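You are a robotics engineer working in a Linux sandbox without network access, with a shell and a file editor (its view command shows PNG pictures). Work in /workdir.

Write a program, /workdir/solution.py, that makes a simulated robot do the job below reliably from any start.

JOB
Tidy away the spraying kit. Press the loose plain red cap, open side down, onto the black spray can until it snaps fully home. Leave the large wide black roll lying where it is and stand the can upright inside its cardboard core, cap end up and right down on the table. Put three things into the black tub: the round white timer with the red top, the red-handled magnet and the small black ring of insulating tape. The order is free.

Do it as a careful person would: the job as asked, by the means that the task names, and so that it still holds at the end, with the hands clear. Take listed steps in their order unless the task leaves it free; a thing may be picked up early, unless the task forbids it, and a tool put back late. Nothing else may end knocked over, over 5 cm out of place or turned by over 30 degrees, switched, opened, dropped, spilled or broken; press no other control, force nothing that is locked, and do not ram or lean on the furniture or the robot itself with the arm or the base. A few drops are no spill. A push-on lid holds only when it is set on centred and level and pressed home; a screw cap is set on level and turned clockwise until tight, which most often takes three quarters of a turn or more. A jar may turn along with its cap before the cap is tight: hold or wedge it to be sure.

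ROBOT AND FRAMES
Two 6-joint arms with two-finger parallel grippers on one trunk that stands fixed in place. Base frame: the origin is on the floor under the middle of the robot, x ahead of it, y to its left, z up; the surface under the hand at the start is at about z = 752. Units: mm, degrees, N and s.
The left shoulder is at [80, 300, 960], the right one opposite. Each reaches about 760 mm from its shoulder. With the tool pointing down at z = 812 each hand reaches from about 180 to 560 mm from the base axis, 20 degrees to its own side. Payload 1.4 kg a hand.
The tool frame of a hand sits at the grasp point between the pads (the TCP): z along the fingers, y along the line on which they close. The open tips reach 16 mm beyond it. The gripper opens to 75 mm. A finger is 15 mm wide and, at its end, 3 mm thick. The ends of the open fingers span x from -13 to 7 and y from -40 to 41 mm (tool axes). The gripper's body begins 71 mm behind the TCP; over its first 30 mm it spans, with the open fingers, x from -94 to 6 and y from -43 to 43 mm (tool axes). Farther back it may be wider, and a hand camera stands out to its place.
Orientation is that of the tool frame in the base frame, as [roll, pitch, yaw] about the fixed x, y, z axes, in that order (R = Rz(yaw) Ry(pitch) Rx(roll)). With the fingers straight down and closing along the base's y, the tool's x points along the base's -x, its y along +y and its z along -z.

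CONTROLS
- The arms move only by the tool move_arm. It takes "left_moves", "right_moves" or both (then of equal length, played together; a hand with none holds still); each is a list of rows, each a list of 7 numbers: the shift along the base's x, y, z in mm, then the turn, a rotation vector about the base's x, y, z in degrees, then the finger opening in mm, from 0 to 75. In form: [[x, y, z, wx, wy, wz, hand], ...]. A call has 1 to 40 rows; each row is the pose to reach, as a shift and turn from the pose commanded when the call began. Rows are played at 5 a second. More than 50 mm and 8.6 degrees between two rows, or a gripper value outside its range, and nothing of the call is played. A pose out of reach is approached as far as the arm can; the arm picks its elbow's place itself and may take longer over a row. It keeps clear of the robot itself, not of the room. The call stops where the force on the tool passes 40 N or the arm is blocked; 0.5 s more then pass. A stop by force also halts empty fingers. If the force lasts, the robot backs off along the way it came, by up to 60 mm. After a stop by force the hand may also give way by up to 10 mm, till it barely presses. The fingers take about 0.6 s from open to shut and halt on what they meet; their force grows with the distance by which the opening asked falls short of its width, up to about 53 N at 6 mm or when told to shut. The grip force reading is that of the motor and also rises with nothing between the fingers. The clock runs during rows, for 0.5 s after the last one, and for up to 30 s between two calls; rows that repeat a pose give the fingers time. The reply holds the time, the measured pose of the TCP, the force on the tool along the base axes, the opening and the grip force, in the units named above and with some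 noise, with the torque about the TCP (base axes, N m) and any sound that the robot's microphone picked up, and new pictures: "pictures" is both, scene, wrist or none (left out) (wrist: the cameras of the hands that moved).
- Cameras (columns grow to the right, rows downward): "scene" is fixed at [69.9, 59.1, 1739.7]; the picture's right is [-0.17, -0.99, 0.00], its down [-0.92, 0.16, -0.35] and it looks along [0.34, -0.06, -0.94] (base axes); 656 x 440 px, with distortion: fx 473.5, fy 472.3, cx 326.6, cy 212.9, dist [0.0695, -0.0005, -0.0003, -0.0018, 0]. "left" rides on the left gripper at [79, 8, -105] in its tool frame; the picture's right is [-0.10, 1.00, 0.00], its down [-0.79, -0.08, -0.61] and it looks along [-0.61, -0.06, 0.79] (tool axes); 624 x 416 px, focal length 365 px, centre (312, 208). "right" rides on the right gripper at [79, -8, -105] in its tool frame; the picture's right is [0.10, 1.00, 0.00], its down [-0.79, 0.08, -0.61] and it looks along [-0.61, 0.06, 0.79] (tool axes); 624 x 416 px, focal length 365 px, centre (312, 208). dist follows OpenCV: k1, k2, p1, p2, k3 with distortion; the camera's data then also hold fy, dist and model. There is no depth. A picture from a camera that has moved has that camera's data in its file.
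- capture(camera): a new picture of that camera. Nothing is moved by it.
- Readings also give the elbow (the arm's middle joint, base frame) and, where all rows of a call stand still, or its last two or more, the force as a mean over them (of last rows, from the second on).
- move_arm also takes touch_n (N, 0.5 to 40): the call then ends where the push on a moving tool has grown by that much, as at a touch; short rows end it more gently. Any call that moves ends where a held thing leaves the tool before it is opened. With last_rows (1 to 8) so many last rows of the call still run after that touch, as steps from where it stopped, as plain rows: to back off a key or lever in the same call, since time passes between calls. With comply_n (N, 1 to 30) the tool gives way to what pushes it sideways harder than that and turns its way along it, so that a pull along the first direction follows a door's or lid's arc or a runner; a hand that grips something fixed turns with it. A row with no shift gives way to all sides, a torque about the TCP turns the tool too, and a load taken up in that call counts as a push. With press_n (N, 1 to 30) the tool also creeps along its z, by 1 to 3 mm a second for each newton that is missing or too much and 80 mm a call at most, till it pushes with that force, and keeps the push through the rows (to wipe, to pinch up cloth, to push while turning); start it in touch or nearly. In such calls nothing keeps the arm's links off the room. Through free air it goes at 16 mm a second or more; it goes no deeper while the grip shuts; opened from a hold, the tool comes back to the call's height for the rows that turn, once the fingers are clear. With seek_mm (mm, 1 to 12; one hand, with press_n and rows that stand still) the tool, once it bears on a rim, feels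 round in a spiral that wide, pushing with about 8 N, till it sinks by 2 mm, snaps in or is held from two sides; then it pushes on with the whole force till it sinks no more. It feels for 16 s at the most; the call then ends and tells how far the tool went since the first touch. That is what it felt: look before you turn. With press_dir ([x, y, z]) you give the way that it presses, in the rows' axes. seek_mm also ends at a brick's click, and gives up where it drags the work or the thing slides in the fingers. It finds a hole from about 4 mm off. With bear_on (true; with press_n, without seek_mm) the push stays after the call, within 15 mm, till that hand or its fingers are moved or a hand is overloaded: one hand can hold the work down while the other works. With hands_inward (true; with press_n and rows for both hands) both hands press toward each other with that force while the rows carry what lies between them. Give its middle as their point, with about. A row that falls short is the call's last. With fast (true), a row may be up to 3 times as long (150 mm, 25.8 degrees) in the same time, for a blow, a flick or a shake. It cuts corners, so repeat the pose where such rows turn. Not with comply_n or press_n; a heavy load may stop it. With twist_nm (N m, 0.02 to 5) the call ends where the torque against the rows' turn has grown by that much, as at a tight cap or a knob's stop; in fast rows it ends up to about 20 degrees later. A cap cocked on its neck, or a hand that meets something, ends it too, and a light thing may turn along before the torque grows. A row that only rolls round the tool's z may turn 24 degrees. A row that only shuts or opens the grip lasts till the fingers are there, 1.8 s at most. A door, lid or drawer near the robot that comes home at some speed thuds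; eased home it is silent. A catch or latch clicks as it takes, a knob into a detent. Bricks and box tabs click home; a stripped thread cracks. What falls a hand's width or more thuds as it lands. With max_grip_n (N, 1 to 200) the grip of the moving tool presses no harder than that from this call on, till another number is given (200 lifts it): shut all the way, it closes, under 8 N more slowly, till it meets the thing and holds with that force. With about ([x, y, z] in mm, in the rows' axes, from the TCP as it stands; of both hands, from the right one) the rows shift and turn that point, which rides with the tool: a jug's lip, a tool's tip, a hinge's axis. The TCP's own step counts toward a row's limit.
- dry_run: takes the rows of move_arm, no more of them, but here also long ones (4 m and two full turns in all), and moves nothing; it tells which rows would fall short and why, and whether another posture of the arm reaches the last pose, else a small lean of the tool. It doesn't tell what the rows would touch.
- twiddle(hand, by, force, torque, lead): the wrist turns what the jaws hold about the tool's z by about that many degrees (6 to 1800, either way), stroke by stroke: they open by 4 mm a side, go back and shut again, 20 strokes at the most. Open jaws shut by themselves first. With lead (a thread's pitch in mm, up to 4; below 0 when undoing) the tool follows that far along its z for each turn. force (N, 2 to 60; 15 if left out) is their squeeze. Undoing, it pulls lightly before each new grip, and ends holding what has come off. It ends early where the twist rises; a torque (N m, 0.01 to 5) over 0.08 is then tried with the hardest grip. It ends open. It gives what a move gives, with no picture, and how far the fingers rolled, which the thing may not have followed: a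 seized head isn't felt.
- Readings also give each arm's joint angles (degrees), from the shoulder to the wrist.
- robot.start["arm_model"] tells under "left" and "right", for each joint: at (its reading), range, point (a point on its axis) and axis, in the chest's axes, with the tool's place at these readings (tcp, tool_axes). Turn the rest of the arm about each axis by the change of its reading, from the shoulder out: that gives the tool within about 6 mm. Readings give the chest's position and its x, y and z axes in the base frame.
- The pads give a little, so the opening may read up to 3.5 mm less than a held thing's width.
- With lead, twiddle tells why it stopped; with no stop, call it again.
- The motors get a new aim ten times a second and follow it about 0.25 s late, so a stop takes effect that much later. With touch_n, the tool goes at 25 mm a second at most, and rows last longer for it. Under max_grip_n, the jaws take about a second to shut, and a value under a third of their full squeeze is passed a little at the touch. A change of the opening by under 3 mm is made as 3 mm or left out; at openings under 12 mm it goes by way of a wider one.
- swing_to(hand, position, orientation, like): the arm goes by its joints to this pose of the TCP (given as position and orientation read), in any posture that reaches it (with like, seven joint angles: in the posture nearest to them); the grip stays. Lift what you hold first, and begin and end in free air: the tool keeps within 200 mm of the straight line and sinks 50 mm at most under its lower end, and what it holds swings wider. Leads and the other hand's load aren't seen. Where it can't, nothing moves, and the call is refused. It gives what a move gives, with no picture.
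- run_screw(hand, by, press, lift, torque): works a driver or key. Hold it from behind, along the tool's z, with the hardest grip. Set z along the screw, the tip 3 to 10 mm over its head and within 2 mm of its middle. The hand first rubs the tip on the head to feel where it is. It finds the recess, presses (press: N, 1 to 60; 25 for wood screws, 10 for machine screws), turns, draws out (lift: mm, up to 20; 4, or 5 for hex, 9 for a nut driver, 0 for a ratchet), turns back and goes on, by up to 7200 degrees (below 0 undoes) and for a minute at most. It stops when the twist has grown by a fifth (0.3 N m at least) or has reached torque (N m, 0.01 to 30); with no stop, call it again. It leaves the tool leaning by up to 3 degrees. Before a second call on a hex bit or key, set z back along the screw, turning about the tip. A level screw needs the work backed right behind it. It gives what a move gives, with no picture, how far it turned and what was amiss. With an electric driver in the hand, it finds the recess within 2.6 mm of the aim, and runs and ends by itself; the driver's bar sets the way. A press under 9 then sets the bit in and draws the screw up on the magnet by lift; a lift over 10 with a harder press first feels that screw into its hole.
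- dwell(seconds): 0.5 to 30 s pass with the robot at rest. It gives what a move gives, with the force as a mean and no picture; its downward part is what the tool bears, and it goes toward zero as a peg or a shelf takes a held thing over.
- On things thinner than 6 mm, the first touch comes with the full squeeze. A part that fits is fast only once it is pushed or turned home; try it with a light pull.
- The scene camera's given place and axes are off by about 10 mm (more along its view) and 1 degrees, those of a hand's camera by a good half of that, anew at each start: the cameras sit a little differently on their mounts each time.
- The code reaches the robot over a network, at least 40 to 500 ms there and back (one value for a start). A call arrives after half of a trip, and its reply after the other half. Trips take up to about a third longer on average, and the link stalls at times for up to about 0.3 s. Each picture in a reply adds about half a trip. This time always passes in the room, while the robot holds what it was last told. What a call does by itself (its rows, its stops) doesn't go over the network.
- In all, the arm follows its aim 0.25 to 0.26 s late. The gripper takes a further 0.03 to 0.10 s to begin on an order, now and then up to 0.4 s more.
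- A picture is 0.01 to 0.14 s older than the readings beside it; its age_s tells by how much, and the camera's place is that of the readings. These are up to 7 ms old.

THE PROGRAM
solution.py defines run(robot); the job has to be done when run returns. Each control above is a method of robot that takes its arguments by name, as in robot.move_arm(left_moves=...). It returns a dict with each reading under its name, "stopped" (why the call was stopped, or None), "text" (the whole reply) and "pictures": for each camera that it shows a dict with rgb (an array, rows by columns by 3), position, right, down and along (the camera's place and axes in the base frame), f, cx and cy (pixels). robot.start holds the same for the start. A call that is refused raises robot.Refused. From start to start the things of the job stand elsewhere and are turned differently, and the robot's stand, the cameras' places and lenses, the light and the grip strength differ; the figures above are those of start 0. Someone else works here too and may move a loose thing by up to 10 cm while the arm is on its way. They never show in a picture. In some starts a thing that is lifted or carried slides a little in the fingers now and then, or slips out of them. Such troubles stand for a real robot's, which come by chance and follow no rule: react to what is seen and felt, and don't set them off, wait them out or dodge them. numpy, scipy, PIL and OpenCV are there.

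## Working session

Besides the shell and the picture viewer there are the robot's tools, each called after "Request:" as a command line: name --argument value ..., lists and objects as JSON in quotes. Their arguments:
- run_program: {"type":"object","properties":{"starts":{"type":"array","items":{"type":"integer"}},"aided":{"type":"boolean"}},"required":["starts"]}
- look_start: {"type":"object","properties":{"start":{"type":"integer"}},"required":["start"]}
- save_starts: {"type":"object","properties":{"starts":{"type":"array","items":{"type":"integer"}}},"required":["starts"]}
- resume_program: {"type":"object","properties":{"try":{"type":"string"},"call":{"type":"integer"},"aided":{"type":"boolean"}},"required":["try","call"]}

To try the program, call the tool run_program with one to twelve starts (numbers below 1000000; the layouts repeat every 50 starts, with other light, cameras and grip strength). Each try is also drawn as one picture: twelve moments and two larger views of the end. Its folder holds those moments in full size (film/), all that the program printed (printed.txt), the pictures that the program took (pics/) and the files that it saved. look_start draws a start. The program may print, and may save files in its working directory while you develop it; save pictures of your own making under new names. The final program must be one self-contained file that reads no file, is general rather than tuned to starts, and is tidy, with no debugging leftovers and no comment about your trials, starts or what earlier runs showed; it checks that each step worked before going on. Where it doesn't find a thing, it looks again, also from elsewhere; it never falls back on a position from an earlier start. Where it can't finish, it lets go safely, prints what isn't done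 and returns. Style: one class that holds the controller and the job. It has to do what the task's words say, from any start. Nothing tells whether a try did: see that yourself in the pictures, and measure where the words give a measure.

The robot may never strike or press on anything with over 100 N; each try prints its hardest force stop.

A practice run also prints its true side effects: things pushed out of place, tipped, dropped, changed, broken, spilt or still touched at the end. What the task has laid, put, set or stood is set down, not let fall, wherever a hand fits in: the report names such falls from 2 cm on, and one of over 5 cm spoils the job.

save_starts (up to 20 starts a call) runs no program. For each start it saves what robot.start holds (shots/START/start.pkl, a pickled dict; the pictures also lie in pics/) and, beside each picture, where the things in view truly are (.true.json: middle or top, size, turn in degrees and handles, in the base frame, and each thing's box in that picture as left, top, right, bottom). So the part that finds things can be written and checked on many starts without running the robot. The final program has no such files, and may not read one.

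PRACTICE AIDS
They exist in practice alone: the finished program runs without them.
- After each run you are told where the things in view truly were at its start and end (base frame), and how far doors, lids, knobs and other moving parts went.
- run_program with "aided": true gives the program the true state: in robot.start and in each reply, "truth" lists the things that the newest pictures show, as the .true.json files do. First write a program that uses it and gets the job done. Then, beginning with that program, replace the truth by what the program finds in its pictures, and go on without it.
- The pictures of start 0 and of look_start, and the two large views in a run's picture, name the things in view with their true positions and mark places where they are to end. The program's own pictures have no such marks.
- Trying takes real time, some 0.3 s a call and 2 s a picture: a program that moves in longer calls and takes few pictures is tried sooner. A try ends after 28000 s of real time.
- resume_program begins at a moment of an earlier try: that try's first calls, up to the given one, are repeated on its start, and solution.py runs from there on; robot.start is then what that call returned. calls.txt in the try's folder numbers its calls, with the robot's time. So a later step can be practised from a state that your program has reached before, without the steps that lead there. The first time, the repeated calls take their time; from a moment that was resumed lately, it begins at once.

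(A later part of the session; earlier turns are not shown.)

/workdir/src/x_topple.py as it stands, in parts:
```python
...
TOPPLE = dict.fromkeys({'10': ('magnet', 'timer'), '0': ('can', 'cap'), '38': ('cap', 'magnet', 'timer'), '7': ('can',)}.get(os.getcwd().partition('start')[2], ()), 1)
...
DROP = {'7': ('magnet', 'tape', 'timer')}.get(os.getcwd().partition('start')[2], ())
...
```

```bash
cd /workdir && cat src/dbg.py src/x_topple.py; for s in 7 0; do echo == $s; grep -v -E "^\s*(glide|track|[0-9.]+ glide|[0-9.]+ track)" runs/021_start$s/log.txt | cut -c1-220 | head -150; done
```

```text
import os, pickle, time
np.set_printoptions(suppress=True, linewidth=200, precision=1)
TRUE = {'lid': 'cap', 'kitchen timer': 'timer', 'insulating tape': 'tape', 'duct tape': 'roll', 'pick-up magnet': 'magnet', 'spray can': 'can', 'plastic tub': 'tub'}


def overlay(picture, edges_at, placed, colour):
    if not hasattr(picture, 'drawn'):
        picture.drawn = np.ascontiguousarray(np.clip(215 * picture.rgb[..., ::-1] ** 0.8, 0, 255).astype(np.uint8))
        picture.drawn[~picture.free, 0] |= 64
    share = edges_at.share
    for u, v in np.round(project(picture, carry(placed, edges_at(placed).points))).astype(int):
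        picture.drawn[v, u] = colour
    edges_at.share = share


class Debug(Job):
    def __init__(self, robot):
        self.log = open('log.txt', 'w'); self.count = 0; self.t0 = time.time(); self.line = []; self.last = None
        super().__init__(robot)

    def say(self, *a):
        print('%5.1f' % self.readings['clock'], *a, file=self.log, flush=True)

    def trace(self, kind, *a):
        if kind in ('track', 'load'):
            source, name, share, fit, picture, edges_at, expected = a
            if share > 0.05:
                overlay(picture, edges_at, expected, (255, 0, 255))
                if fit: overlay(picture, edges_at, fit.placed, (0, 255, 0))
                self.line.append('%s %.1f/%.2f' % (name, share, fit.score if fit else 0) + (' d%s' % parts(inverse(self.load.grip) @ self.mounts[source] @ fit.placed) if kind == 'load' and fit else ''))
        elif kind == 'glide':
            hand, goal, reply = a; t = self.tool(hand)
            extra = [l[:70] for l in reply['text'].split('\n') if not l.startswith(('left', 'right', 'chest', 'move_arm', 'clock', 'stop')) or 'short' in l]
            self.say('  g', hand[0], goal[:3, 3].round(), 'miss', np.r_[t[:3, 3] - goal[:3, 3], parts(inverse(goal) @ t)[3:]], 'F', reply[hand + '_wrist_force'], 'b%.0f' % self.borne[hand], 'o', reply[hand + '_opening'], (reply['stopped'] or '')[:60], *extra)
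        elif kind == 'plan':
            p = a[0]; self.say('PLAN', p.name, p.hand, 'tilt %.0f' % np.degrees(np.arccos(-p.grasp.tool[2, 2])), 'at', p.grasp.tool[:3, 3], 'w', p.grasp.width, *([] if getattr(p, 'source', None) is None else ['from', p.source.round(), 'hd %.0f gap %.0f' % (p.take.heading, p.take.gap)]), '->', p.spot.host, p.spot.offset.round(), 'hd %.0f gap %.0f' % (p.leave.heading, getattr(p.leave, 'gap', 0)), 'rest', parts(p.spot.rest)[3:], 'score %.1f' % p.score)
        elif kind == 'slide':
            p = a[0]; self.say('SLIDE', p.hand, 'tilt %.0f' % np.degrees(np.arccos(-p.grasp.tool[2, 2])), 'at', p.grasp.tool[:3, 3], 'from', self.place_of('tub')[:2, 3], 'to', p.end[:2, 3], 'score %.1f' % p.score)
        elif kind == 'map':
            im = np.dstack([a[0] * 255, np.minimum(self.open_table * 3, 255), a[0] * 0]).astype(np.uint8)
            for c in self.spare_spots: im[tuple(((c[:2] - MAP_CORNER) / MAP_CELL).astype(int))] = (0, 0, 255)
            cv2.imwrite('map.png', im[::-1, ::-1])
        elif kind == 'search':
            self.say(kind, a[0], *['%d,%d:%.2f' % (*p, v) for p, v in a[1]])
        else:
            self.say(kind, *a)

    def look(self, source):
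        self.line = []; before = dict(self.things); old = {n: self.place_of(n) for n in self.things}
        seen = super().look(source); self.count += 1; picture = self.newest[source][0]
        if hasattr(picture, 'drawn'): cv2.imwrite('v%02d_%s.jpg' % (self.count, source), picture.drawn, [cv2.IMWRITE_JPEG_QUALITY, 92])
        self.say('LOOK', self.count, source, '; '.join(self.line), 'MISSED' * (False in seen.values()), *[n for n, v in seen.items() if v is False], *['MOVED %s %s' % (n, (self.place_of(n) - old[n])[:3, 3]) for n in before if apart(old[n], self.place_of(n)) > 2 or self.things[n] is not before[n]])
        return seen

    def set_fingers(self, hand, opening, *a):
        super().set_fingers(hand, opening, *a)
        self.say('  fingers', hand[0], opening, '->', self.readings[hand + '_opening'], 'grip', self.readings[hand + '_grasp_force'])

    def survey(self):
        super().survey()
        self.say('SURVEY', {n: self.place_of(n)[:3, 3].round().astype(int).tolist() for n in self.things}, 'real %.0f cpu %.0f s, call %d' % (time.time() - self.t0, time.process_time(), self.robot.calls))
        pickle.dump({k: v for k, v in vars(self).items() if k not in ('robot', 'log', 't0')}, open('state%d.pkl' % self.robot.calls, 'wb'))


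class Counted:
    def __init__(self, robot):
        self.robot, self.start, self.calls = robot, robot.start, 0

    def __getattr__(self, name):
        if name == 'Refused':
            return self.robot.Refused
        def call(**kw):
            self.calls += 1; t = time.time(); r = getattr(self.robot, name)(**kw)
            with open('calls.pkl', 'ab') as f: pickle.dump((self.calls, name, kw, {k: v for k, v in r.items() if k != 'pictures'}, time.time() - t), f)
            return r
        return call


RESUME = None


def run(robot):
    robot = Counted(robot)
    if RESUME:
        state = pickle.load(open('/workdir/runs/%s/state%d.pkl' % RESUME, 'rb'))
        robot.start = {**robot.start, 'pictures': {hand: state['finger_shots'][hand][0] for hand in SIDE}}
        robot.calls = RESUME[1]
    job = Debug(robot)
    if RESUME:
        vars(job).update(state)
    job.run()


# Practice only: drops things on their sides.
TOPPLE = dict.fromkeys({'10': ('magnet', 'timer'), '0': ('can', 'cap'), '38': ('cap', 'magnet', 'timer'), '7': ('can',)}.get(os.getcwd().partition('start')[2], ()), 1)
_carry_out = Debug.carry_out


def topple(self, plan):
    done = vars(self).setdefault('toppled', set())
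    if not TOPPLE.get(plan.name) or plan.name in done or self.load:
        return _carry_out(self, plan)
    done.add(plan.name); hand, name = plan.hand, plan.name
    self.take(plan)
    rng = np.random.default_rng(int(self.readings['clock'] * 100)); shape = self.things[name].shape
    balls, solids = self.balls(hand), self.solids(); options = []
    for spot in self.table_spots(name, solids)[:8]:
        for way in range(0, 360, 30):
            for swing in (0, -40, 40, -80, 80):
                placed = pose(spot.position + (0, 0, 32 + shape.radius + 0.1 * shape.height)) @ pose(turn=80 * yawed((0, 0, 0), way)[:3, 0]) @ yawed((0, 0, -shape.height / 2), bearing(hand, spot.position) + swing)
                tool = placed @ inverse(self.load.grip)
                if joint_room(self.posture(hand, tool)) > 10 and self.room(hand, tool, balls, solids, True) > 15:
                    options.append((rng.random() + spot.cost / 3, tool))
    for _, tool in sorted(options, key=lambda o: o[0])[:12]:
        if self.route(hand, tool):
            self.travel(hand, tool)
            self.say('TOPPLE', name, self.place_of(name)[:3, 2:].T)
            self.lose(name); self.load, self.borne[hand] = None, 0
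            self.set_fingers(hand, 75); self.robot.dwell(seconds=2)
            raise RuntimeError('toppled')
    self.say('cannot topple', name)
    _carry_out(self, plan)


Debug.carry_out = topple
_view = Debug.take_view


def take_view(self, source, shrink=1):
    picture, view = _view(self, source, shrink)
    if self.missing() and self.lost:
        self.shots = vars(self).get('shots', 0) + 1
        pickle.dump((picture, view, {k: v for k, v in vars(self).items() if k not in ('robot', 'log', 't0', 'newest', 'finger_shots')}), open('miss%d.pkl' % self.shots, 'wb'))
    return picture, view


Debug.take_view = take_view
_lower = Debug.lower
DROP = {'7': ('magnet', 'tape', 'timer')}.get(os.getcwd().partition('start')[2], ())


def lower(self, hand, goal, within=2.5):
    done = vars(self).setdefault('dropped', set())
    if self.load and self.load.name in DROP and self.load.name not in done and self.in_tub(self.place_of(self.load.name)):
        name = self.load.name; done.add(name); self.glide(hand, raised(goal, 65)); self.say('DROP', name)
        leave = self.load.grasp.leave; self.lose(name); self.load, self.borne[hand] = None, 0
        self.set_fingers(hand, leave); self.robot.dwell(seconds=1)
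        raise RuntimeError('dropped')
    return _lower(self, hand, goal, within)


Debug.lower = lower
== 7
  2.4   g l [ 255.  300. 1060.] miss [-0.6 -1.2 -0.4  0.3 -0.1 -0.2] F [0.8, 1.4, -2.2] b0 o 74.9 
  2.4   fingers l 75 -> 74.9 grip 0.0
  4.8   g r [ 255. -300. 1060.] miss [ 0.2  2.1 -1.2 -0.1 -0.2  0.2] F [-0.3, -0.8, -3.5] b0 o 74.9 
  4.8   fingers r 75 -> 74.9 grip 0.2
  4.8 LOOK 1 scene  
  4.8 search tub 715,41:0.85 751,32:0.38 706,5:0.35 400,824:0.34
  4.8 search roll 640,-115:0.70 615,700:0.25 630,780:0.22 520,695:0.20
  4.8 search cap 440,100:0.86 655,210:0.60 250,260:0.40 215,300:0.33
  4.8 search timer 660,200:0.89 440,100:0.77 275,235:0.44 155,520:0.38
  4.8 search timer 660,200:0.89 275,235:0.43 150,525:0.38 270,520:0.30
  4.8 search tape 425,240:0.83 490,-55:0.34 550,630:0.31 325,-250:0.28
  4.8 search can 525,-65:0.65 630,560:0.33 635,600:0.28 735,595:0.30
  4.8 search magnet 565,-240:0.75 215,285:0.42 270,230:0.39 240,260:0.29
  4.8   fingers l 75 -> 74.9 grip 0.1
  4.8   fingers r 75 -> 74.9 grip 0.2
  4.8 SURVEY {'tub': [723, 41, 750], 'roll': [649, -111, 750], 'cap': [442, 105, 750], 'timer': [664, 204, 750], 'tape': [428, 240, 750], 'can': [529, -65, 750], 'magnet': [564, -241, 750]} real 19 cpu 7 s, call 3
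 15.1   g r [ 406.  -40. 1020.] miss [-0.3 -2.1  1.   0.4  0.3 -0.1] F [-7.0, -5.5, -4.4] b0 o 74.9 
 15.1 LOOK 2 right roll 0.7/0.92; cap 1.0/0.89; timer 1.0/0.90; tape 1.0/0.90; tub 0.6/0.83; can 0.8/0.49  MOVED tub [-7.   4.1  0. ] MOVED roll [-8.3  5.8  0. ] MOVED cap [-9.2  7.9 -0. ] MOVED timer [-6.6  6.4 -0. ] MO
 18.2   g r [ 408.    0. 1020.] miss [ 0.4  0.1 -0.2 -0.1  0.1  0.2] F [-4.5, -3.4, -3.5] b0 o 74.9 
 18.2 LOOK 3 right cap 0.7/0.90; timer 1.0/0.90; tape 1.0/0.90; tub 0.4/0.82 
 22.4   g r [ 459.  -67. 1020.] miss [-0.1  1.  -0.4 -0.5 -0.2 -0.3] F [-5.2, -3.1, -3.1] b0 o 74.9 
 22.4 LOOK 4 right roll 0.7/0.85; timer 1.0/0.90; tub 0.8/0.82; magnet 0.2/0.85; can 0.8/0.48  MOVED magnet [-2.5 -0.9 -0. ]
 22.4 PLAN cap right tilt 30 at [ 1.2  0.  33. ] w 64 from [431. 113. 750.] hd 48 gap 51 -> can [  0.   0. 147.] hd 28 gap 13 rest [0. 0. 0.] score 9.1
 26.0   g r [432. 114. 839.] miss [-0.4 -1.4  0.3  0.5  0.1 -0. ] F [-8.1, -8.8, -0.6] b0 o 74.9 
 26.0 LOOK 5 right cap 0.7/0.88; timer 0.3/0.87; tape 0.8/0.89; tub 0.3/0.84 
 26.0   fingers r 75 -> 74.9 grip 0.0
 27.4   g r [432. 114. 834.] miss [-0.2 -0.6  0.1  0.1 -0.1 -0.2] F [-6.1, -6.5, 0.6] b0 o 74.9 
 28.6   g r [432. 114. 818.] miss [-0.7  0.5 -0.7 -0.2 -0.   0.3] F [-0.2, 0.4, 2.7] b0 o 74.9 
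 29.8   g r [432. 114. 801.] miss [-0.2 -0.1  0.7 -0.2  0.3 -0.1] F [0.3, 1.3, 2.0] b0 o 74.9 
 31.0   g r [432. 114. 786.] miss [ 0.1 -0.1  0.1 -0.1 -0.  -0. ] F [1.3, 3.4, 1.6] b0 o 74.9 
 31.9   g r [432. 114. 785.] miss [ 0.3 -0.5 -2.2  0.4 -0.1  0.1] F [2.6, 4.5, 0.2] b0 o 74.9 
 31.9 LOOK 6 right cap 0.7/0.84; timer 0.3/0.00; tape 0.3/0.88; tub 0.1/0.00 
 35.3   fingers r 0 -> 62.4 grip 6.8
 36.6   g r [432. 115. 812.] miss [ 1.2  0.4  1.6 -0.   0.2  0.1] F [0.3, -0.4, -3.1] b0 o 62.4 
 36.6 LOOK 7 right cap 0.6/0.88 d[ 2.5  0.1 -1.8  0.   0.6  0. ]; tape 0.7/0.88; tub 0.3/0.80  MOVED cap [ 1.6  2.  -2. ]
 39.7   g r [396.  26. 897.] miss [ 0.5  1.   0.2 -0.3 -0.2 -0.3] F [3.8, 4.9, 0.4] b0 o 62.4 
 42.9   g r [ 464. -234.  981.] miss [ 0.5 -1.9  1.2  0.4 -0.1  0.1] F [-5.3, 1.0, -2.7] b0 o 62.4 
 42.9 LOOK 8 right cap 0.6/0.87 d[ 0.1 -0.2 -0.3 -0.7  0.1  0.2]; roll 0.2/0.00; timer 0.6/0.89; tub 0.1/0.00; magnet 0.3/0.86; can 1.0/0.38  MOVED tub [-1.3 -1.6  0. ] MOVED roll [-1.7 -1.5  0. ] MOVED cap [-2.4 -0.2  0
 45.9   g r [522. -58. 996.] miss [-2.1  1.9 -1.1 -0.3  0.   0.2] F [-6.5, -4.6, -4.0] b0 o 62.4 
 46.9   g r [522. -58. 981.] miss [-0.3 -0.9 -1.7  0.1  0.5 -0. ] F [5.6, 3.2, 2.8] b0 o 62.4 
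 46.9 LOOK 9 right cap 0.6/0.88 d[-0.5  0.1  0.4  0.5  0.4 -0.2]; roll 0.4/0.91; timer 1.0/0.90; tub 0.1/0.00; can 0.3/0.43  MOVED can [-1.2 -1.9  0.3]
 49.0   g r [520. -60. 963.] miss [-0.1 -0.1 -0.5 -0.2  0.1 -0.2] F [1.3, -0.5, -1.0] b0 o 65.5 
 50.2   g r [520. -60. 946.] miss [-0.3 -0.5  0.3  0.3 -0.1  0.1] F [-0.6, -2.0, -0.4] b0 o 65.5 
 51.2   g r [520. -60. 934.] miss [-0.2  0.7  2.8 -0.1 -0.2 -0.1] F [0.9, 0.9, 1.2] b0 o 65.5 
 52.6   fingers r 0 -> 65.0 grip 19.9
 54.4   g r [520. -59. 936.] miss [-2.5 -2.2 -8.2 -0.1  1.3 -0.2] F [-4.2, -2.7, 7.3] b-9 o 65.0 
 55.8   g r [520. -59. 928.] miss [-2.1 -0.4 -2.3  0.   0.4 -0.2] F [3.8, 3.3, 11.9] b-15 o 65.0  heard: snap
 58.2   g r [520. -59. 926.] miss [ 1.1 -0.2  2.9  0.1 -0.3  0.3] F [-6.9, -4.8, -2.5] b0 o 65.0 
 59.8   fingers r 75 -> 74.9 grip 0.0
 60.8   g r [521. -59. 937.] miss [ 3.6  3.   6.7 -0.  -1.2  0.2] F [-2.9, -2.1, -1.7] b0 o 74.9 
 61.9   g r [521. -59. 951.] miss [ 0.3 -0.8 -1.8 -0.1  0.  -0.2] F [-4.6, -2.0, -3.2] b0 o 74.9 
 63.3   g r [521. -59. 983.] miss [ 0.9 -0.5 -1.1  0.3  0.2  0.2] F [-5.8, -3.2, -2.0] b0 o 74.9 
 63.3 LOOK 10 right roll 0.3/0.92; cap 0.7/0.86; timer 1.0/0.90; tub 0.5/0.86  MOVED cap [-2.1 -0.8 -0. ]
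 63.3   fingers l 75 -> 74.9 grip 0.1
 64.8   g r [523. -59. 997.] miss [-0.8  0.6  0.2 -0.1 -0.  -0.1] F [-11.3, -6.7, -6.2] b0 o 74.9 
 68.0   g r [ 255. -300. 1060.] miss [ 0.3 -0.7  1.1  0.2 -0.  -0.1] F [2.0, 2.2, 2.0] b0 o 74.9 
 68.0   fingers r 75 -> 74.9 grip 0.0
 68.0 LOOK 11 scene roll 1.0/0.75; timer 1.0/0.89; tape 1.0/0.87; tub 1.0/0.87; magnet 1.0/0.78; can 1.0/0.83  MOVED can [-2.2  0.2  0. ]
 68.0   fingers l 75 -> 74.9 grip 0.0
 68.0   fingers r 75 -> 74.9 grip 0.0
 68.0 SURVEY {'tub': [716, 45, 750], 'roll': [640, -106, 750], 'timer': [658, 210, 750], 'tape': [418, 250, 750], 'can': [520, -58, 750], 'magnet': [552, -236, 750]} real 111 cpu 13 s, call 41
 87.5   g l [ 548.  110. 1020.] miss [ 0.5  2.6  0.4 -0.4 -0.2  0.2] F [-7.2, 2.9, -3.3] b0 o 74.9 
 87.5 LOOK 12 left roll 0.8/0.86; timer 0.3/0.00; tub 0.9/0.65; can 0.4/0.84 
 90.2   g l [ 487.   30. 1020.] miss [ 0.5 -1.3 -0.7  0.3  0.5 -0.1] F [-4.3, 4.9, -2.7] b0 o 74.9 
 90.2 LOOK 13 left roll 0.2/0.00; timer 1.0/0.90; tub 1.0/0.82; can 0.6/0.87; roll 0.2/0.53 
 93.8   g l [ 585.  183. 1020.] miss [-0.6  0.6  0.3 -0.4 -0.2 -0.1] F [-12.3, -0.7, -5.9] b0 o 74.9 
 93.8 LOOK 14 left roll 0.9/0.85; tub 0.8/0.62; can 0.8/0.85  MOVED tub [-1.3  4.   0. ] MOVED roll [ 1.1  2.7 -0.1] MOVED timer [-3.2  3.4  0. ] MOVED tape [-3.8 -0.1  0. ] MOVED magnet [ 2.8  1.6 -0. ]
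 93.8 SLIDE left tilt 36 at [-65.6  60.   86.5] from [713.7  49.7] to [573.6 103.3] score -3.1
112.9   g l [659. 120. 876.] miss [ 3.3 -0.8  4.5  0.3 -0.8  0.3] F [4.5, -1.2, 1.6] b0 o 74.9 
112.9 LOOK 15 left roll 0.2/0.00; timer 0.3/0.89; tub 0.7/0.58  MOVED tub [0.7 2.  0. ]
114.5   fingers l 28 -> 28.3 grip 0.2
115.8   g l [661. 123. 857.] miss [-1.3  0.3  3.9  0.  -0.2 -0.3] F [-5.6, 1.4, 2.0] b0 o 28.3 
117.0   g l [661. 123. 845.] miss [-3.1  2.  -7.5 -0.3  1.3 -0.1] F [-12.4, 2.1, 0.5] b0 o 28.3 
118.0   g l [661. 123. 838.] miss [-0.7 -0.9 -1.8 -0.2  0.1  0.3] F [12.6, -2.5, -1.1] b0 o 28.3 
< truncated lines 230-288 >
... 0.7/0.68; magnet 1.0/0.74; can 0.5/0.87  MOVED magnet [-2.9  0.7  0.1]
205.0   fingers l 48 -> 48.0 grip 0.0
206.0   g l [440.  61. 859.] miss [-5.5  4.5 -4.8 -0.8  1.1  0.3] F [-2.7, 3.0, -2.0] b0 o 48.0 
207.0   g l [440.  61. 859.] miss [ 3.3 -3.   3.4  0.5 -0.7 -0.1] F [-0.1, 1.1, -1.9] b0 o 48.0 
208.0   g l [441.  60. 860.] miss [-2.5  1.1 -1.6 -0.2  0.4  0.1] F [-3.0, 3.3, -0.8] b0 o 48.0 
209.2   g l [440.  61. 842.] miss [ 3.3 -1.1  3.3  0.4 -0.5 -0.3] F [0.1, 0.1, 3.0] b0 o 48.0 
210.2   g l [440.  61. 842.] miss [-0.5 -0.5 -1.6 -0.1  0.1  0.1] F [-1.5, 1.1, 0.8] b0 o 48.0 
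211.3   g l [440.  61. 824.] miss [ 0.7  0.5  1.7 -0.1 -0.  -0. ] F [1.9, -2.8, 1.7] b0 o 48.0 
212.5   g l [440.  61. 810.] miss [-1.2 -0.5 -0.1 -0.1 -0.   0.2] F [0.3, 1.2, 2.6] b0 o 48.0 
213.5   g l [440.  61. 804.] miss [-0.7  0.5 -1.1  0.2  0.1 -0.1] F [-0.3, -0.8, 1.2] b0 o 48.0 
213.5 LOOK 26 left timer 0.3/0.17; tub 0.4/0.64; magnet 1.0/0.69; can 0.3/0.78 
216.6   fingers l 0 -> 24.2 grip 21.7
217.5   g l [438.  61. 803.] miss [-0.5 -0.5  0.8 -0.1  0.1  0.2] F [4.1, -2.1, -2.4] b1 o 24.2 
218.9   g l [438.  61. 831.] miss [ 1.9 -0.8 -0.4  0.3 -0.3 -0.4] F [1.0, -0.6, -5.1] b1 o 24.2 
218.9 LOOK 27 left magnet 0.8/0.44 d[ 2.  -0.2 -1.5 -0.1 -1.9  0. ]; roll 0.2/0.68; timer 0.3/0.64; tub 0.5/0.72; can 0.5/0.69  MOVED magnet [ 2.1 -0.6 -2. ]
222.3   g l [370.  30. 900.] miss [-0.3  0.8  1.2 -0.  -0.1  0.2] F [4.1, -3.0, 0.1] b1 o 24.2 
222.3 LOOK 28 left magnet 0.7/0.45 d[-0.1  0.1  0.3  0.2 -0.7 -0.1]; timer 0.5/0.83; tub 1.0/0.77; can 0.3/0.80  MOVED tub [-0.  -2.5  0.3] MOVED magnet [-0.7  2.  -0.4]
225.4   g l [540.  97. 915.] miss [ 2.1  0.9  2.2 -0.3 -0.6 -0. ] F [-9.5, 3.7, -3.5] b1 o 24.2 
== 0
  2.5   g l [ 255.  300. 1060.] miss [-0.6 -1.7 -0.4  0.2  0.2 -0.1] F [-0.4, 1.5, -0.9] b0 o 75.0 
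  2.5   fingers l 75 -> 75.0 grip 0.0
  4.9   g r [ 255. -300. 1060.] miss [-0.5  0.1 -1.8 -0.1 -0.1  0. ] F [-0.9, -0.3, -5.5] b0 o 75.0 
  4.9   fingers r 75 -> 75.0 grip 0.1
  4.9 LOOK 1 scene  
  4.9 search tub 580,-4:0.75 544,-13:0.37 328,365:0.42 616,-4:0.58
  4.9 search roll 575,-200:0.85 785,-535:0.23 765,485:0.23 710,455:0.21
  4.9 search cap 375,75:0.84 670,150:0.46 705,155:0.34 440,-330:0.16
  4.9 search timer 660,150:0.88 375,80:0.82 450,-290:0.23 425,-315:0.20
  4.9 search timer 660,150:0.89 445,-290:0.23 575,-420:0.15 625,-420:0.14
  4.9 search tape 260,180:0.83 325,-115:0.42 805,475:0.32 635,485:0.32
  4.9 search can 295,-85:0.55 230,-210:0.32 680,480:0.29 675,410:0.32
  4.9 search magnet 430,-300:0.68 175,210:0.21 180,-225:0.24 175,350:0.20
  4.9   fingers l 75 -> 75.0 grip 0.0
  4.9   fingers r 75 -> 75.0 grip 0.1
  4.9 SURVEY {'tub': [553, -11, 750], 'roll': [563, -199, 750], 'cap': [366, 78, 750], 'timer': [652, 149, 750], 'tape': [252, 182, 750], 'can': [291, -85, 750], 'magnet': [431, -301, 750]} real 19 cpu 7 s, call 3
 15.0   g r [ 261.  -78. 1020.] miss [-0.3 -0.3  0.2  0.2  0.3  0.1] F [-1.1, -2.8, -3.1] b0 o 75.0 
 15.0 LOOK 2 right roll 0.5/0.85; cap 1.0/0.83; tape 0.6/0.85; tub 0.6/0.80; can 0.8/0.68  MOVED tub [ 3.7 -3.2 -0. ] MOVED roll [ 1.2 -2.3  0. ] MOVED cap [ 2.4 -0.   0. ] MOVED timer [ 3.7 -2.2  0. ] MOVED tape [ 2.5  
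 17.9   g r [ 340.  -29. 1020.] miss [ 0.9  0.1  1.6 -0.3 -0.1  0.1] F [-5.0, -3.0, -4.3] b0 o 75.0 
 17.9 LOOK 3 right cap 1.0/0.85; timer 1.0/0.90; tape 1.0/0.88; tub 0.4/0.84  MOVED tub [-2.5 -2.1  0.1] MOVED roll [-2.5 -1.9 -0. ] MOVED timer [ 0.1 -3.3 -0. ] MOVED magnet [-3.2 -1.2 -0. ]
 22.0   g r [ 225. -107. 1020.] miss [-0.1  1.1 -0.8  0.3  0.  -0.1] F [2.4, 0.9, 1.4] b0 o 75.0 
 22.0 LOOK 4 right roll 0.5/0.89; cap 0.8/0.80; timer 1.0/0.87; tape 1.0/0.84; tub 1.0/0.79; magnet 1.0/0.78; can 1.0/0.60  MOVED tub [-0.7 -4.4  0. ] MOVED roll [ 0.3 -4.6 -0. ] MOVED cap [-1.5 -5.3 -0. ] MOVED timer [-
 25.4   g r [368.  73. 889.] miss [-0.4 -2.2  0.2 -0.2 -0.2  0.2] F [-6.9, -7.0, -1.8] b0 o 75.0 
 26.7   g r [368.  73. 839.] miss [-0.9  1.2  0.5  0.1 -0.1 -0.2] F [0.3, 0.0, 2.6] b0 o 75.0 
 26.7 LOOK 5 right cap 0.9/0.82; timer 0.3/0.00; tape 0.6/0.88; tub 0.4/0.75  MOVED tub [ 1.8  1.9 -0.2] MOVED roll [1.7 1.1 0. ] MOVED magnet [ 2.1  0.3 -0. ]
 26.7   fingers r 75 -> 75.0 grip 0.1
 28.4   g r [368.  73. 821.] miss [-0.6 -0.5 -0.6  0.1  0.4 -0.1] F [-2.1, -3.2, 1.1] b0 o 75.0 
 29.6   g r [368.  73. 804.] miss [-0.1  0.4  0.6 -0.1 -0.2  0. ] F [0.2, 0.5, 1.2] b0 o 75.0 
 30.8   g r [368.  73. 789.] miss [-0.4  0.9 -0.3 -0.1  0.1 -0.1] F [-5.1, -8.2, 1.2] b0 o 75.0 
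 31.8   g r [368.  73. 785.] miss [ 1.1 -0.3  0.7  0.1  0.1  0.1] F [1.5, 2.9, 2.1] b0 o 75.0 
 31.8 LOOK 6 right cap 0.9/0.78; timer 0.3/0.89; tape 0.3/0.87; tub 0.2/0.64 
 34.4   fingers r 0 -> 62.4 grip 7.5
 35.8   g r [367.  72. 812.] miss [-0.   0.2  0.7  0.1  0.2  0. ] F [0.4, -1.0, -3.3] b0 o 62.4 
 35.8 LOOK 7 right cap 0.7/0.80 d[ 0.9  0.1 -0.5  0.2 -0.  -0.1]; timer 0.4/0.89; tape 0.5/0.87; tub 0.3/0.72 
 37.5   g r [367.  72. 828.] miss [ 1.   0.9 -1.5  0.  -0.1 -0. ] F [1.9, 2.3, -2.0] b0 o 62.4 
 42.8   g r [433. 151. 820.] miss [ 0.4 -0.4  2.6 -0.  -0.1  0.1] F [-0.7, 0.4, 0.7] b0 o 62.4 
 42.8 TOPPLE cap [[ -1.   -0.    0.2]
 [465.5 149.6 817.4]]
 44.0   fingers r 75 -> 75.0 grip 0.1
 44.0 TROUBLE toppled
 47.6   g r [433. 152. 831.] miss [-0.  -0.9 -2.2 -0.3  0.  -0.4] F [1.4, 2.8, -4.1] b0 o 75.0 
 48.6   g r [433. 152. 845.] miss [-0.3  1.4  1.7  0.4 -0.1  0.3] F [0.7, 2.9, -3.0] b0 o 75.0 
 50.2   g r [433. 152. 913.] miss [ 2.1 -1.9  0.1 -0.2  0.1  0. ] F [2.1, 5.2, -3.5] b0 o 75.0 
 50.2   fingers l 75 -> 75.0 grip 0.0
 55.5   g r [ 255. -300. 1060.] miss [-1.2  1.   1.4  0.5 -0.1  0.1] F [-1.9, 1.0, -3.6] b0 o 75.0 
 55.5   fingers r 75 -> 75.0 grip 0.0
 55.5 LOOK 8 scene roll 1.0/0.87; timer 1.0/0.90; tape 1.0/0.84; tub 1.0/0.83; magnet 1.0/0.69; can 1.0/0.64 
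 55.5 search cap 455,55:0.78 695,145:0.40 205,-240:0.19 160,355:0.18
 55.5 search cap 469,61:0.86 480,29:0.51 695,114:0.17 434,51:0.20
 55.5   fingers l 75 -> 75.0 grip 0.1
 55.5   fingers r 75 -> 75.0 grip 0.0
 55.5 SURVEY {'tub': [556, -18, 750], 'roll': [565, -207, 750], 'timer': [654, 141, 750], 'tape': [253, 174, 750], 'can': [290, -92, 750], 'magnet': [432, -310, 750], 'cap': [471, 62, 782]} real 85 cpu 13 s, call 29
 55.5 PLAN magnet right tilt 25 at [ 2.7  0.  52. ] w 24 from [ 432. -310.  750.] hd -1 gap 54 -> tub [-40.  -8.   3.] hd 30 gap 12 rest [0. 0. 0.] score 11.0
 70.0   g r [ 435. -310.  859.] miss [-0.8 -0.4  1.  -0.3  0.6 -0.3] F [-4.5, 1.0, -1.0] b0 o 75.0 
 70.0 LOOK 9 right roll 0.7/0.80; tub 0.3/0.82; magnet 0.9/0.00 MISSED magnet
 70.0 TROUBLE the magnet is no longer where it was
 71.5   g r [ 434. -306.  868.] miss [ 0.  -0.1 -2.8 -0.1  0.1  0.2] F [0.9, -1.0, -2.6] b0 o 75.0 
 72.7   g r [ 434. -306.  882.] miss [-0.3  0.5  0.6 -0.1 -0.3  0.1] F [0.3, -1.1, -2.6] b0 o 75.0 
 74.6   g r [ 434. -306.  950.] miss [ 0.5 -0.9  1.4  0.5 -0.1 -0. ] F [-0.2, 0.1, -2.4] b0 o 75.0 
 74.6   fingers l 75 -> 75.0 grip 0.0
 76.8   g r [ 255. -300. 1060.] miss [ 1.  -0.5  1.3  0.   0.   0. ] F [0.1, -1.1, -2.1] b0 o 75.0 
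 76.8   fingers r 75 -> 75.0 grip 0.0
 76.8 LOOK 10 scene roll 1.0/0.87; cap 1.0/0.87; timer 1.0/0.89; tape 1.0/0.84; tub 1.0/0.83; magnet 1.0/0.01; can 1.0/0.64; magnet 1.0/0.01 MISSED magnet
 76.8 search magnet 480,-245:0.68 440,60:0.28 435,25:0.31 180,-235:0.24
 76.8 search magnet 454,-232:0.58 545,-287:0.33 240,-235:0.20 547,-414:0.18
 76.8   fingers l 75 -> 75.0 grip 0.0
 76.8   fingers r 75 -> 75.0 grip 0.0
 76.8 SURVEY {'tub': [555, -19, 750], 'roll': [564, -208, 750], 'timer': [654, 140, 750], 'tape': [254, 174, 750], 'can': [290, -92, 750], 'cap': [471, 62, 782], 'magnet': [480, -243, 750]} real 124 cpu 27 s, call 36
 76.8 PLAN magnet right tilt 25 at [ 2.7  0.  52. ] w 24 from [ 480. -243.  750.] hd 20 gap 18 -> tub [-40.   0.   3.] hd 31 gap 12 rest [0. 0. 0.] score 11.1
 94.7   g r [ 482. -242.  859.] miss [-1.2  0.4 -1.7  0.   0.2 -0. ] F [-7.9, -1.5, 0.5] b0 o 75.0 
 94.7 LOOK 11 right roll 0.9/0.88; timer 0.1/0.00; tub 0.3/0.83; magnet 0.9/0.78 
 96.4   fingers r 48 -> 48.0 grip 0.0
 97.6   g r [ 482. -242.  840.] miss [ 0.1 -0.4  1.1 -0.1  0.1 -0.1] F [0.8, 0.2, 1.1] b0 o 48.0 
 98.8   g r [ 482. -242.  825.] miss [-0.   0.3  0.1  0.2  0.1  0.1] F [2.1, 0.2, 1.7] b0 o 48.0 
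100.1   g r [ 482. -242.  809.] miss [ 0.1 -0.4  0.6  0.2 -0.1  0.1] F [-1.2, 0.4, 1.5] b0 o 48.0 
101.1   g r [ 482. -242.  804.] miss [-2.7  0.4 -1.3 -0.1  0.3  0. ] F [-1.8, -0.7, 0.4] b0 o 48.0 
101.1 LOOK 12 right roll 0.5/0.82; tub 0.3/0.79; magnet 1.0/0.68 
102.6   g r [ 481. -241.  802.] miss [ 1.2 -0.1  0.1 -0.1 -0.3 -0.1] F [-4.3, 0.0, 0.8] b0 o 48.0 
105.2   fingers r 0 -> 24.0 grip 25.6
106.2   g r [ 484. -241.  805.] miss [-0.9 -0.3 -1.2 -0.1  0.4  0. ] F [-1.5, -0.3, -3.2] b1 o 24.0 
107.6   g r [ 484. -241.  833.] miss [ 4.4  0.1  3.4  0.2 -1.2 -0.1] F [0.8, 0.0, -2.4] b1 o 24.0 
107.6 LOOK 13 right magnet 0.8/0.63 d[-0.5 -0.   0.3  0.5 -1.6 -0.1]; roll 0.4/0.86; tub 0.5/0.80 
110.2   g r [ 488. -241.  886.] miss [-3.6  0.  -3.2 -0.1  0.7  0. ] F [-3.9, -1.9, -3.3] b1 o 24.0 
113.6   g r [341.  22. 900.] miss [-0.7 -0.1  1.3  0.  -0.2  0.4] F [-3.7, -3.7, -2.3] b1 o 24.0 
113.6 LOOK 14 right magnet 0.8/0.53 d[ 0.9  0.  -0.5 -0.4  0.7  0.1]; cap 0.5/0.88; tape 0.4/0.87; tub 1.0/0.82 
116.7   g r [519. -23. 916.] miss [ 0.6 -1.   1.1  0.1  0.1  0.1] F [-8.9, -4.7, -4.8] b1 o 24.0 
117.7   g r [519. -23. 901.] miss [-0.2  0.2  3.3  0.2  0.1 -0.1] F [6.0, 3.4, 1.4] b1 o 24.0 
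117.7 LOOK 15 right magnet 0.8/0.69 d[-0.4 -0.   0.4  0.2 -0.8 -0.1]; cap 0.4/0.84; timer 0.2/0.89; tub 0.4/0.79 
119.8   g r [517. -23. 874.] miss [-0.3  0.2 -5.1 -0.   0.3 -0. ] F [11.1, 8.1, -0.1] b1 o 24.0 
121.2   g r [517. -23. 853.] miss [-2.1 -0.1 -2.7 -0.2  0.2 -0.1] F [-9.2, -4.2, -1.7] b1 o 24.0 
122.4   g r [517. -23. 834.] miss [ 1.8  0.9  5.5 -0.1 -0.4  0.2] F [-0.4, 0.0, 0.5] b1 o 24.0 
123.6   g r [517. -23. 823.] miss [-0.7 -0.3 -2.1  0.1 -0.  -0.2] F [-1.1, -0.1, 0.8] b1 o 24.0 
125.0   g r [517. -23. 805.] miss [ 1.3 -0.2  0.5  0.1  0.1 -0.1] F [0.1, 0.3, 0.7] b1 o 24.0 
126.0   g r [517. -23. 804.] miss [ 1.3  1.   1.7 -0.2 -0.3 -0. ] F [6.8, 3.0, 1.2] b1 o 24.0 
127.0   g r [519. -22. 806.] miss [-1.   0.6 -0.8 -0.  -0.2  0.1] F [-1.1, -1.4, 3.0] b0 o 24.0 
128.2   fingers r 36 -> 36.0 grip 0.2
129.3   g r [518. -22. 813.] miss [-1.7  0.1 -2.8  0.1  0.7  0. ] F [-3.8, -1.6, -2.2] b0 o 36.0 
130.5   g r [518. -22. 827.] miss [ 0.1 -1.1 -1.3  0.1  0.3  0.2] F [7.9, 5.0, -2.0] b0 o 36.0 
132.3   g r [518. -22. 900.] miss [ 0.4 -1.3  0.3 -0.   0.   0. ] F [-5.6, -3.3, -3.4] b0 o 36.0 
132.3 LOOK 16 right cap 0.4/0.85; timer 0.4/0.90; tub 0.5/0.73; magnet 0.4/0.80  MOVED magnet [ 0.1 -1.5  2.1]
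132.3   fingers l 75 -> 75.0 grip 0.0
136.9   g r [ 255. -300. 1060.] miss [-0.3  0.9  1.1  0.2 -0.2 -0.2] F [0.6, 2.1, -3.8] b0 o 36.0 
138.1   fingers r 75 -> 75.0 grip 0.0
138.1 LOOK 17 scene roll 1.0/0.87; cap 1.0/0.87; timer 1.0/0.89; tape 1.0/0.84; tub 1.0/0.85; can 1.0/0.64 
138.1   fingers l 75 -> 75.0 grip 0.0
138.1   fingers r 75 -> 75.0 grip 0.0
138.1 SURVEY {'tub': [553, -20, 750], 'roll': [564, -208, 750], 'timer': [654, 140, 750], 'tape': [254, 174, 750], 'can': [290, -91, 750], 'cap': [471, 63, 782]} real 230 cpu 42 s, call 70
138.1 PLAN tape right tilt 35 at [-5.  23.5 21.5] w 14 from [254. 174. 750.] hd 128 gap 15 -> tub [24.  0.  3.] hd 29 gap 8 rest [0. 0. 0.] score 6.7
154.4   fingers r 38 -> 38.1 grip 0.1
160.6   g r [238. 156. 882.] miss [ 0.9  0.2 -0.9  0.   0.3  0.1] F [-2.0, -2.5, -0.7] b0 o 38.1 
162.2   g r [238. 156. 807.] miss [-2.2 -1.3 -1.4 -0.3 -0.1  0.1] F [-4.3, -7.9, 0.4] b0 o 38.1 
162.2 LOOK 18 right tape 1.0/0.89  MOVED tape [-0.7  2.3  0.5]
162.2   fingers r 38 -> 38.1 grip 0.0
163.5   g r [237. 157. 807.] miss [ 1.1  1.4  0.8  0.1 -0.2 -0.2] F [-1.7, -4.6, 0.0] b0 o 38.1 
164.7   g r [237. 158. 792.] miss [ 0.1 -0.   0.9  0.  -0.1 -0.2] F [1.3, 1.4, 0.9] b0 o 38.1 
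166.0   g r [237. 158. 777.] miss [-0.1  0.7  1.4  0.3 -0.   0.2] F [2.5, 1.6, 1.9] b0 o 38.1 
167.1   g r [237. 158. 774.] miss [-0.5 -1.4 -2.1 -0.3  0.2  0.3] F [-2.3, -4.0, 1.3] b0 o 38.1 
167.1 LOOK 19 right tape 0.8/0.81 
170.2   fingers r 0 -> 16.5 grip 11.1
171.7   g r [238. 158. 801.] miss [ 0.1 -0.5  0.6 -0.1 -0.   0.2] F [0.6, -0.6, -2.8] b0 o 16.5 
171.7 LOOK 20 right tape 0.8/0.81 d[-0.4  1.1 -0.3 -0.2  0.1  0.1] 
176.2   g r [417. -96. 915.] miss [-0.1  1.3  0.9  0.1  0.1  0.1] F [-1.5, 0.8, -3.2] b0 o 16.5 
179.7   g r [ 459. -204.  929.] miss [-0.5 -0.4 -1.4 -0.1  0.2 -0.3] F [2.8, 1.3, 0.8] b0 o 16.5 
179.7 LOOK 21 right tape 0.8/0.72 d[ 0.7 -0.1 -0.2 -0.1 -0.2  0.1]; roll 0.8/0.82; cap 0.5/0.84; timer 0.5/0.85; tub 0.8/0.71  MOVED tub [ 2.  -0.2 -0. ]
183.2   g r [564.   0. 884.] miss [ 0.7 -0.6  0.5  0.1 -0.1  0.2] F [-12.7, -8.5, -1.9] b0 o 16.5 
184.2   g r [564.   0. 869.] miss [-2.  -0.9 -2.2 -0.1  0.3  0. ] F [-1.6, -1.5, -0.2] b0 o 16.5 
184.2 LOOK 22 right tape 0.8/0.65 d[ 0.4 -0.2 -0.2 -0.   0.   0. ]; timer 0.7/0.89; tub 0.3/0.88  MOVED tub [-1.3  1.5 -0.3]
186.1   g r [562.   2. 837.] miss [ 0.8 -0.5  2.3  0.1  0.1  0. ] F [2.0, 0.3, 2.1] b0 o 16.5 
187.3   g r [562.   2. 823.] miss [-0.1  2.4  0.3  0.  -0.  -0.1] F [0.9, -0.4, 1.6] b0 o 16.5 
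188.6   g r [562.   2. 808.] miss [-0.2 -1.2 -0.9  0.   0.1  0.1] F [-3.8, -1.9, 1.9] b0 o 16.5 
189.8   g r [562.   2. 791.] miss [ 0.   0.5  0.8 -0.  -0.2  0. ] F [0.2, 0.4, 1.9] b0 o 16.5 
191.0   g r [562.   2. 776.] miss [-1.1 -0.7 -2.1  0.1  0.2  0. ] F [-9.8, -5.6, 1.5] b0 o 16.5 
192.2   fingers r 24 -> 24.3 grip 0.0
193.2   g r [563.   2. 782.] miss [ 0.4 -0.2  0.1 -0.   0.6  0. ] F [-0.3, -0.2, -1.4] b0 o 24.3 
194.3   g r [563.   2. 796.] miss [ 1.7  1.3  2.  -0.  -0.5 -0.1] F [10.1, 6.1, -2.3] b0 o 24.3 
196.1   g r [563.   2. 869.] miss [ 1.5  0.2 -0.   0.1 -0.3 -0. ] F [4.5, 3.1, -0.6] b0 o 24.3 
196.1 LOOK 23 right timer 0.7/0.89; tape 0.4/0.41; tub 0.4/0.87  MOVED tape [0.4 2.4 0.9]
196.1   fingers l 75 -> 75.0 grip 0.1
200.7   g r [ 255. -300. 1060.] miss [ 0.6 -0.8  1.2  0.1 -0.3 -0.1] F [-0.3, 0.9, -2.8] b0 o 24.3 
202.1   fingers r 75 -> 75.0 grip 0.0
202.1 LOOK 24 scene roll 1.0/0.87; cap 1.0/0.87; timer 1.0/0.89; tub 1.0/0.82; can 1.0/0.64 
202.1   fingers l 75 -> 75.0 grip 0.0
202.1   fingers r 75 -> 75.0 grip 0.0
202.1 SURVEY {'tub': [554, -19, 750], 'roll': [564, -209, 750], 'timer': [654, 139, 750], 'can': [290, -92, 750], 'cap': [471, 62, 782]} real 336 cpu 59 s, call 101
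202.1 SLIDE right tilt 31 at [-87.6 -37.9  86.8] from [554.3 -18.7] to [547.2 -44.8] score 4.1
211.8   g r [473. -69. 877.] miss [-1.4 -0.4 -1.3 -0.   0.4  0.1] F [-4.8, -3.4, -1.4] b0 o 75.0 
211.8 LOOK 25 right cap 0.4/0.62; timer 0.6/0.67; tub 0.5/0.73 
213.7   fingers r 28 -> 28.5 grip 0.0
214.9   g r [474. -69. 860.] miss [ 0.2 -0.3 -1.1 -0.  -0.2 -0.1] F [1.8, 1.0, 1.4] b0 o 28.5 
216.2   g r [474. -69. 843.] miss [-1.2  0.7  0.7 -0.  -0.1 -0.3] F [1.1, 0.1, 2.6] b0 o 28.5 
```

```bash
cd /workdir && cat > tmp/brief.sh <<'E'
#!/bin/bash
grep -E "PLAN|SLIDE|TROUBLE|TOPPLE|DROP|cannot|MISSED" /workdir/runs/$1/log.txt | sed -E 's/LOOK ([0-9]+) ([a-z]+).*MISSED/LOOK \1 \2 MISSED/' | cut -c1-170
grep SURVEY /workdir/runs/$1/log.txt | tail -1 | cut -c1-220
E
chmod +x tmp/brief.sh; for s in 7 0; do echo == $s; tmp/brief.sh 021_start$s; done
```

```text
== 7
 22.4 PLAN cap right tilt 30 at [ 1.2  0.  33. ] w 64 from [431. 113. 750.] hd 48 gap 51 -> can [  0.   0. 147.] hd 28 gap 13 rest [0. 0. 0.] score 9.1
 93.8 SLIDE left tilt 36 at [-65.6  60.   86.5] from [713.7  49.7] to [573.6 103.3] score -3.1
142.0 PLAN magnet right tilt 30 at [ 1.2  0.  52. ] w 24 from [ 553. -235.  750.] hd 8 gap 47 -> None [440.  60. 750.] hd 43 gap 16 rest [0. 0. 0.] score 7.7
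192.2 PLAN magnet left tilt 20 at [ 3.  0. 52.] w 24 from [440.  60. 750.] hd 4 gap 16 -> tub [-40.  -8.   3.] hd -23 gap 12 rest [0. 0. 0.] score 10.9
228.3 DROP magnet
229.5 TROUBLE dropped
239.3 PLAN magnet left tilt 20 at [ 3.  0. 62.] w 24 from [535.  99. 750.] hd -23 gap 12 -> tub [-40.  -8.   3.] hd -23 gap 13 rest [0. 0. 0.] score 8.8
313.8 PLAN tape left tilt 30 at [ -5.  -23.5  21.9] w 14 from [411. 250. 750.] hd 52 gap 17 -> tub [24.  0.  3.] hd -33 gap 8 rest [0. 0. 0.] score 6.4
325.5 LOOK 38 left MISSED tape
325.5 TROUBLE the tape is no longer where it was
332.7 LOOK 39 scene MISSED tape
332.7 PLAN tape left tilt 30 at [ -5.  -23.5  21.9] w 14 from [370. 209. 750.] hd -4 gap 14 -> tub [24.  0.  3.] hd -33 gap 8 rest [0. 0. 0.] score 6.4
369.3 DROP tape
370.5 TROUBLE dropped
442.5 PLAN timer left tilt 35 at [-0.3  0.  38. ] w 62 from [651. 214. 750.] hd -32 gap 15 -> tub [26.  0. 41.] hd -21 gap 15 rest [0. 0. 0.] score 12.9
471.4 DROP timer
472.6 TROUBLE dropped
482.1 SLIDE left tilt 36 at [-65.6  60.   86.5] from [584.7  99.4] to [705.   53.8] score 3.4
548.8 TOPPLE can [[ -1.   -0.    0.2]
549.9 TROUBLE toppled
563.3 PLAN can left tilt 75 at [ -3.9   0.  106. ] w 65 -> None [440.  90. 750.] hd 31 gap 4 rest [0. 0. 0.] score 8.6
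613.0 PLAN can right tilt 50 at [ -4.4   0.  146.9] w 65 from [438.  88. 750.] hd 46 gap 101 -> roll [0. 0. 0.] hd 19 gap 83 rest [0. 0. 0.] score 13.2
659.8 SURVEY {'tub': [707, 57, 750], 'roll': [640, -103, 750], 'can': [641, -103, 750]} real 2025 cpu 163 s, call 383
== 0
 42.8 TOPPLE cap [[ -1.   -0.    0.2]
 44.0 TROUBLE toppled
 55.5 PLAN magnet right tilt 25 at [ 2.7  0.  52. ] w 24 from [ 432. -310.  750.] hd -1 gap 54 -> tub [-40.  -8.   3.] hd 30 gap 12 rest [0. 0. 0.] score 11.0
 70.0 LOOK 9 right MISSED magnet
 70.0 TROUBLE the magnet is no longer where it was
 76.8 LOOK 10 scene MISSED magnet
 76.8 PLAN magnet right tilt 25 at [ 2.7  0.  52. ] w 24 from [ 480. -243.  750.] hd 20 gap 18 -> tub [-40.   0.   3.] hd 31 gap 12 rest [0. 0. 0.] score 11.1
138.1 PLAN tape right tilt 35 at [-5.  23.5 21.5] w 14 from [254. 174. 750.] hd 128 gap 15 -> tub [24.  0.  3.] hd 29 gap 8 rest [0. 0. 0.] score 6.7
202.1 SLIDE right tilt 31 at [-87.6 -37.9  86.8] from [554.3 -18.7] to [547.2 -44.8] score 4.1
247.7 PLAN cap left tilt 50 at [-3.1  0.  35.6] w 64 -> None [380.  75. 750.] hd 0 gap 0 rest [-58.1  75.7  58.1] score 49.1
291.2 PLAN cap left tilt 50 at [ 0.  0. 33.] w 64 -> None [380.  60. 750.] hd -37 gap 26 rest [0. 0. 0.] score 38.5
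331.3 PLAN cap right tilt 15 at [ 3.  0. 33.] w 64 from [381.  60. 750.] hd 36 gap 23 -> can [  0.   0. 147.] hd 42 gap 13 rest [0. 0. 0.] score 12.9
379.4 PLAN timer left tilt 45 at [-3.1  0.  48. ] w 62 from [654. 140. 750.] hd -15 gap 17 -> tub [23. -4. 23.] hd -46 gap 14 rest [0. 0. 0.] score 8.6
462.1 TOPPLE can [[  -0.5    0.8    0.1]
463.3 TROUBLE toppled
475.5 SURVEY {'tub': [546, -42, 749], 'roll': [563, -208, 750], 'can': [490, -188, 782]} real 866 cpu 98 s, call 264
```

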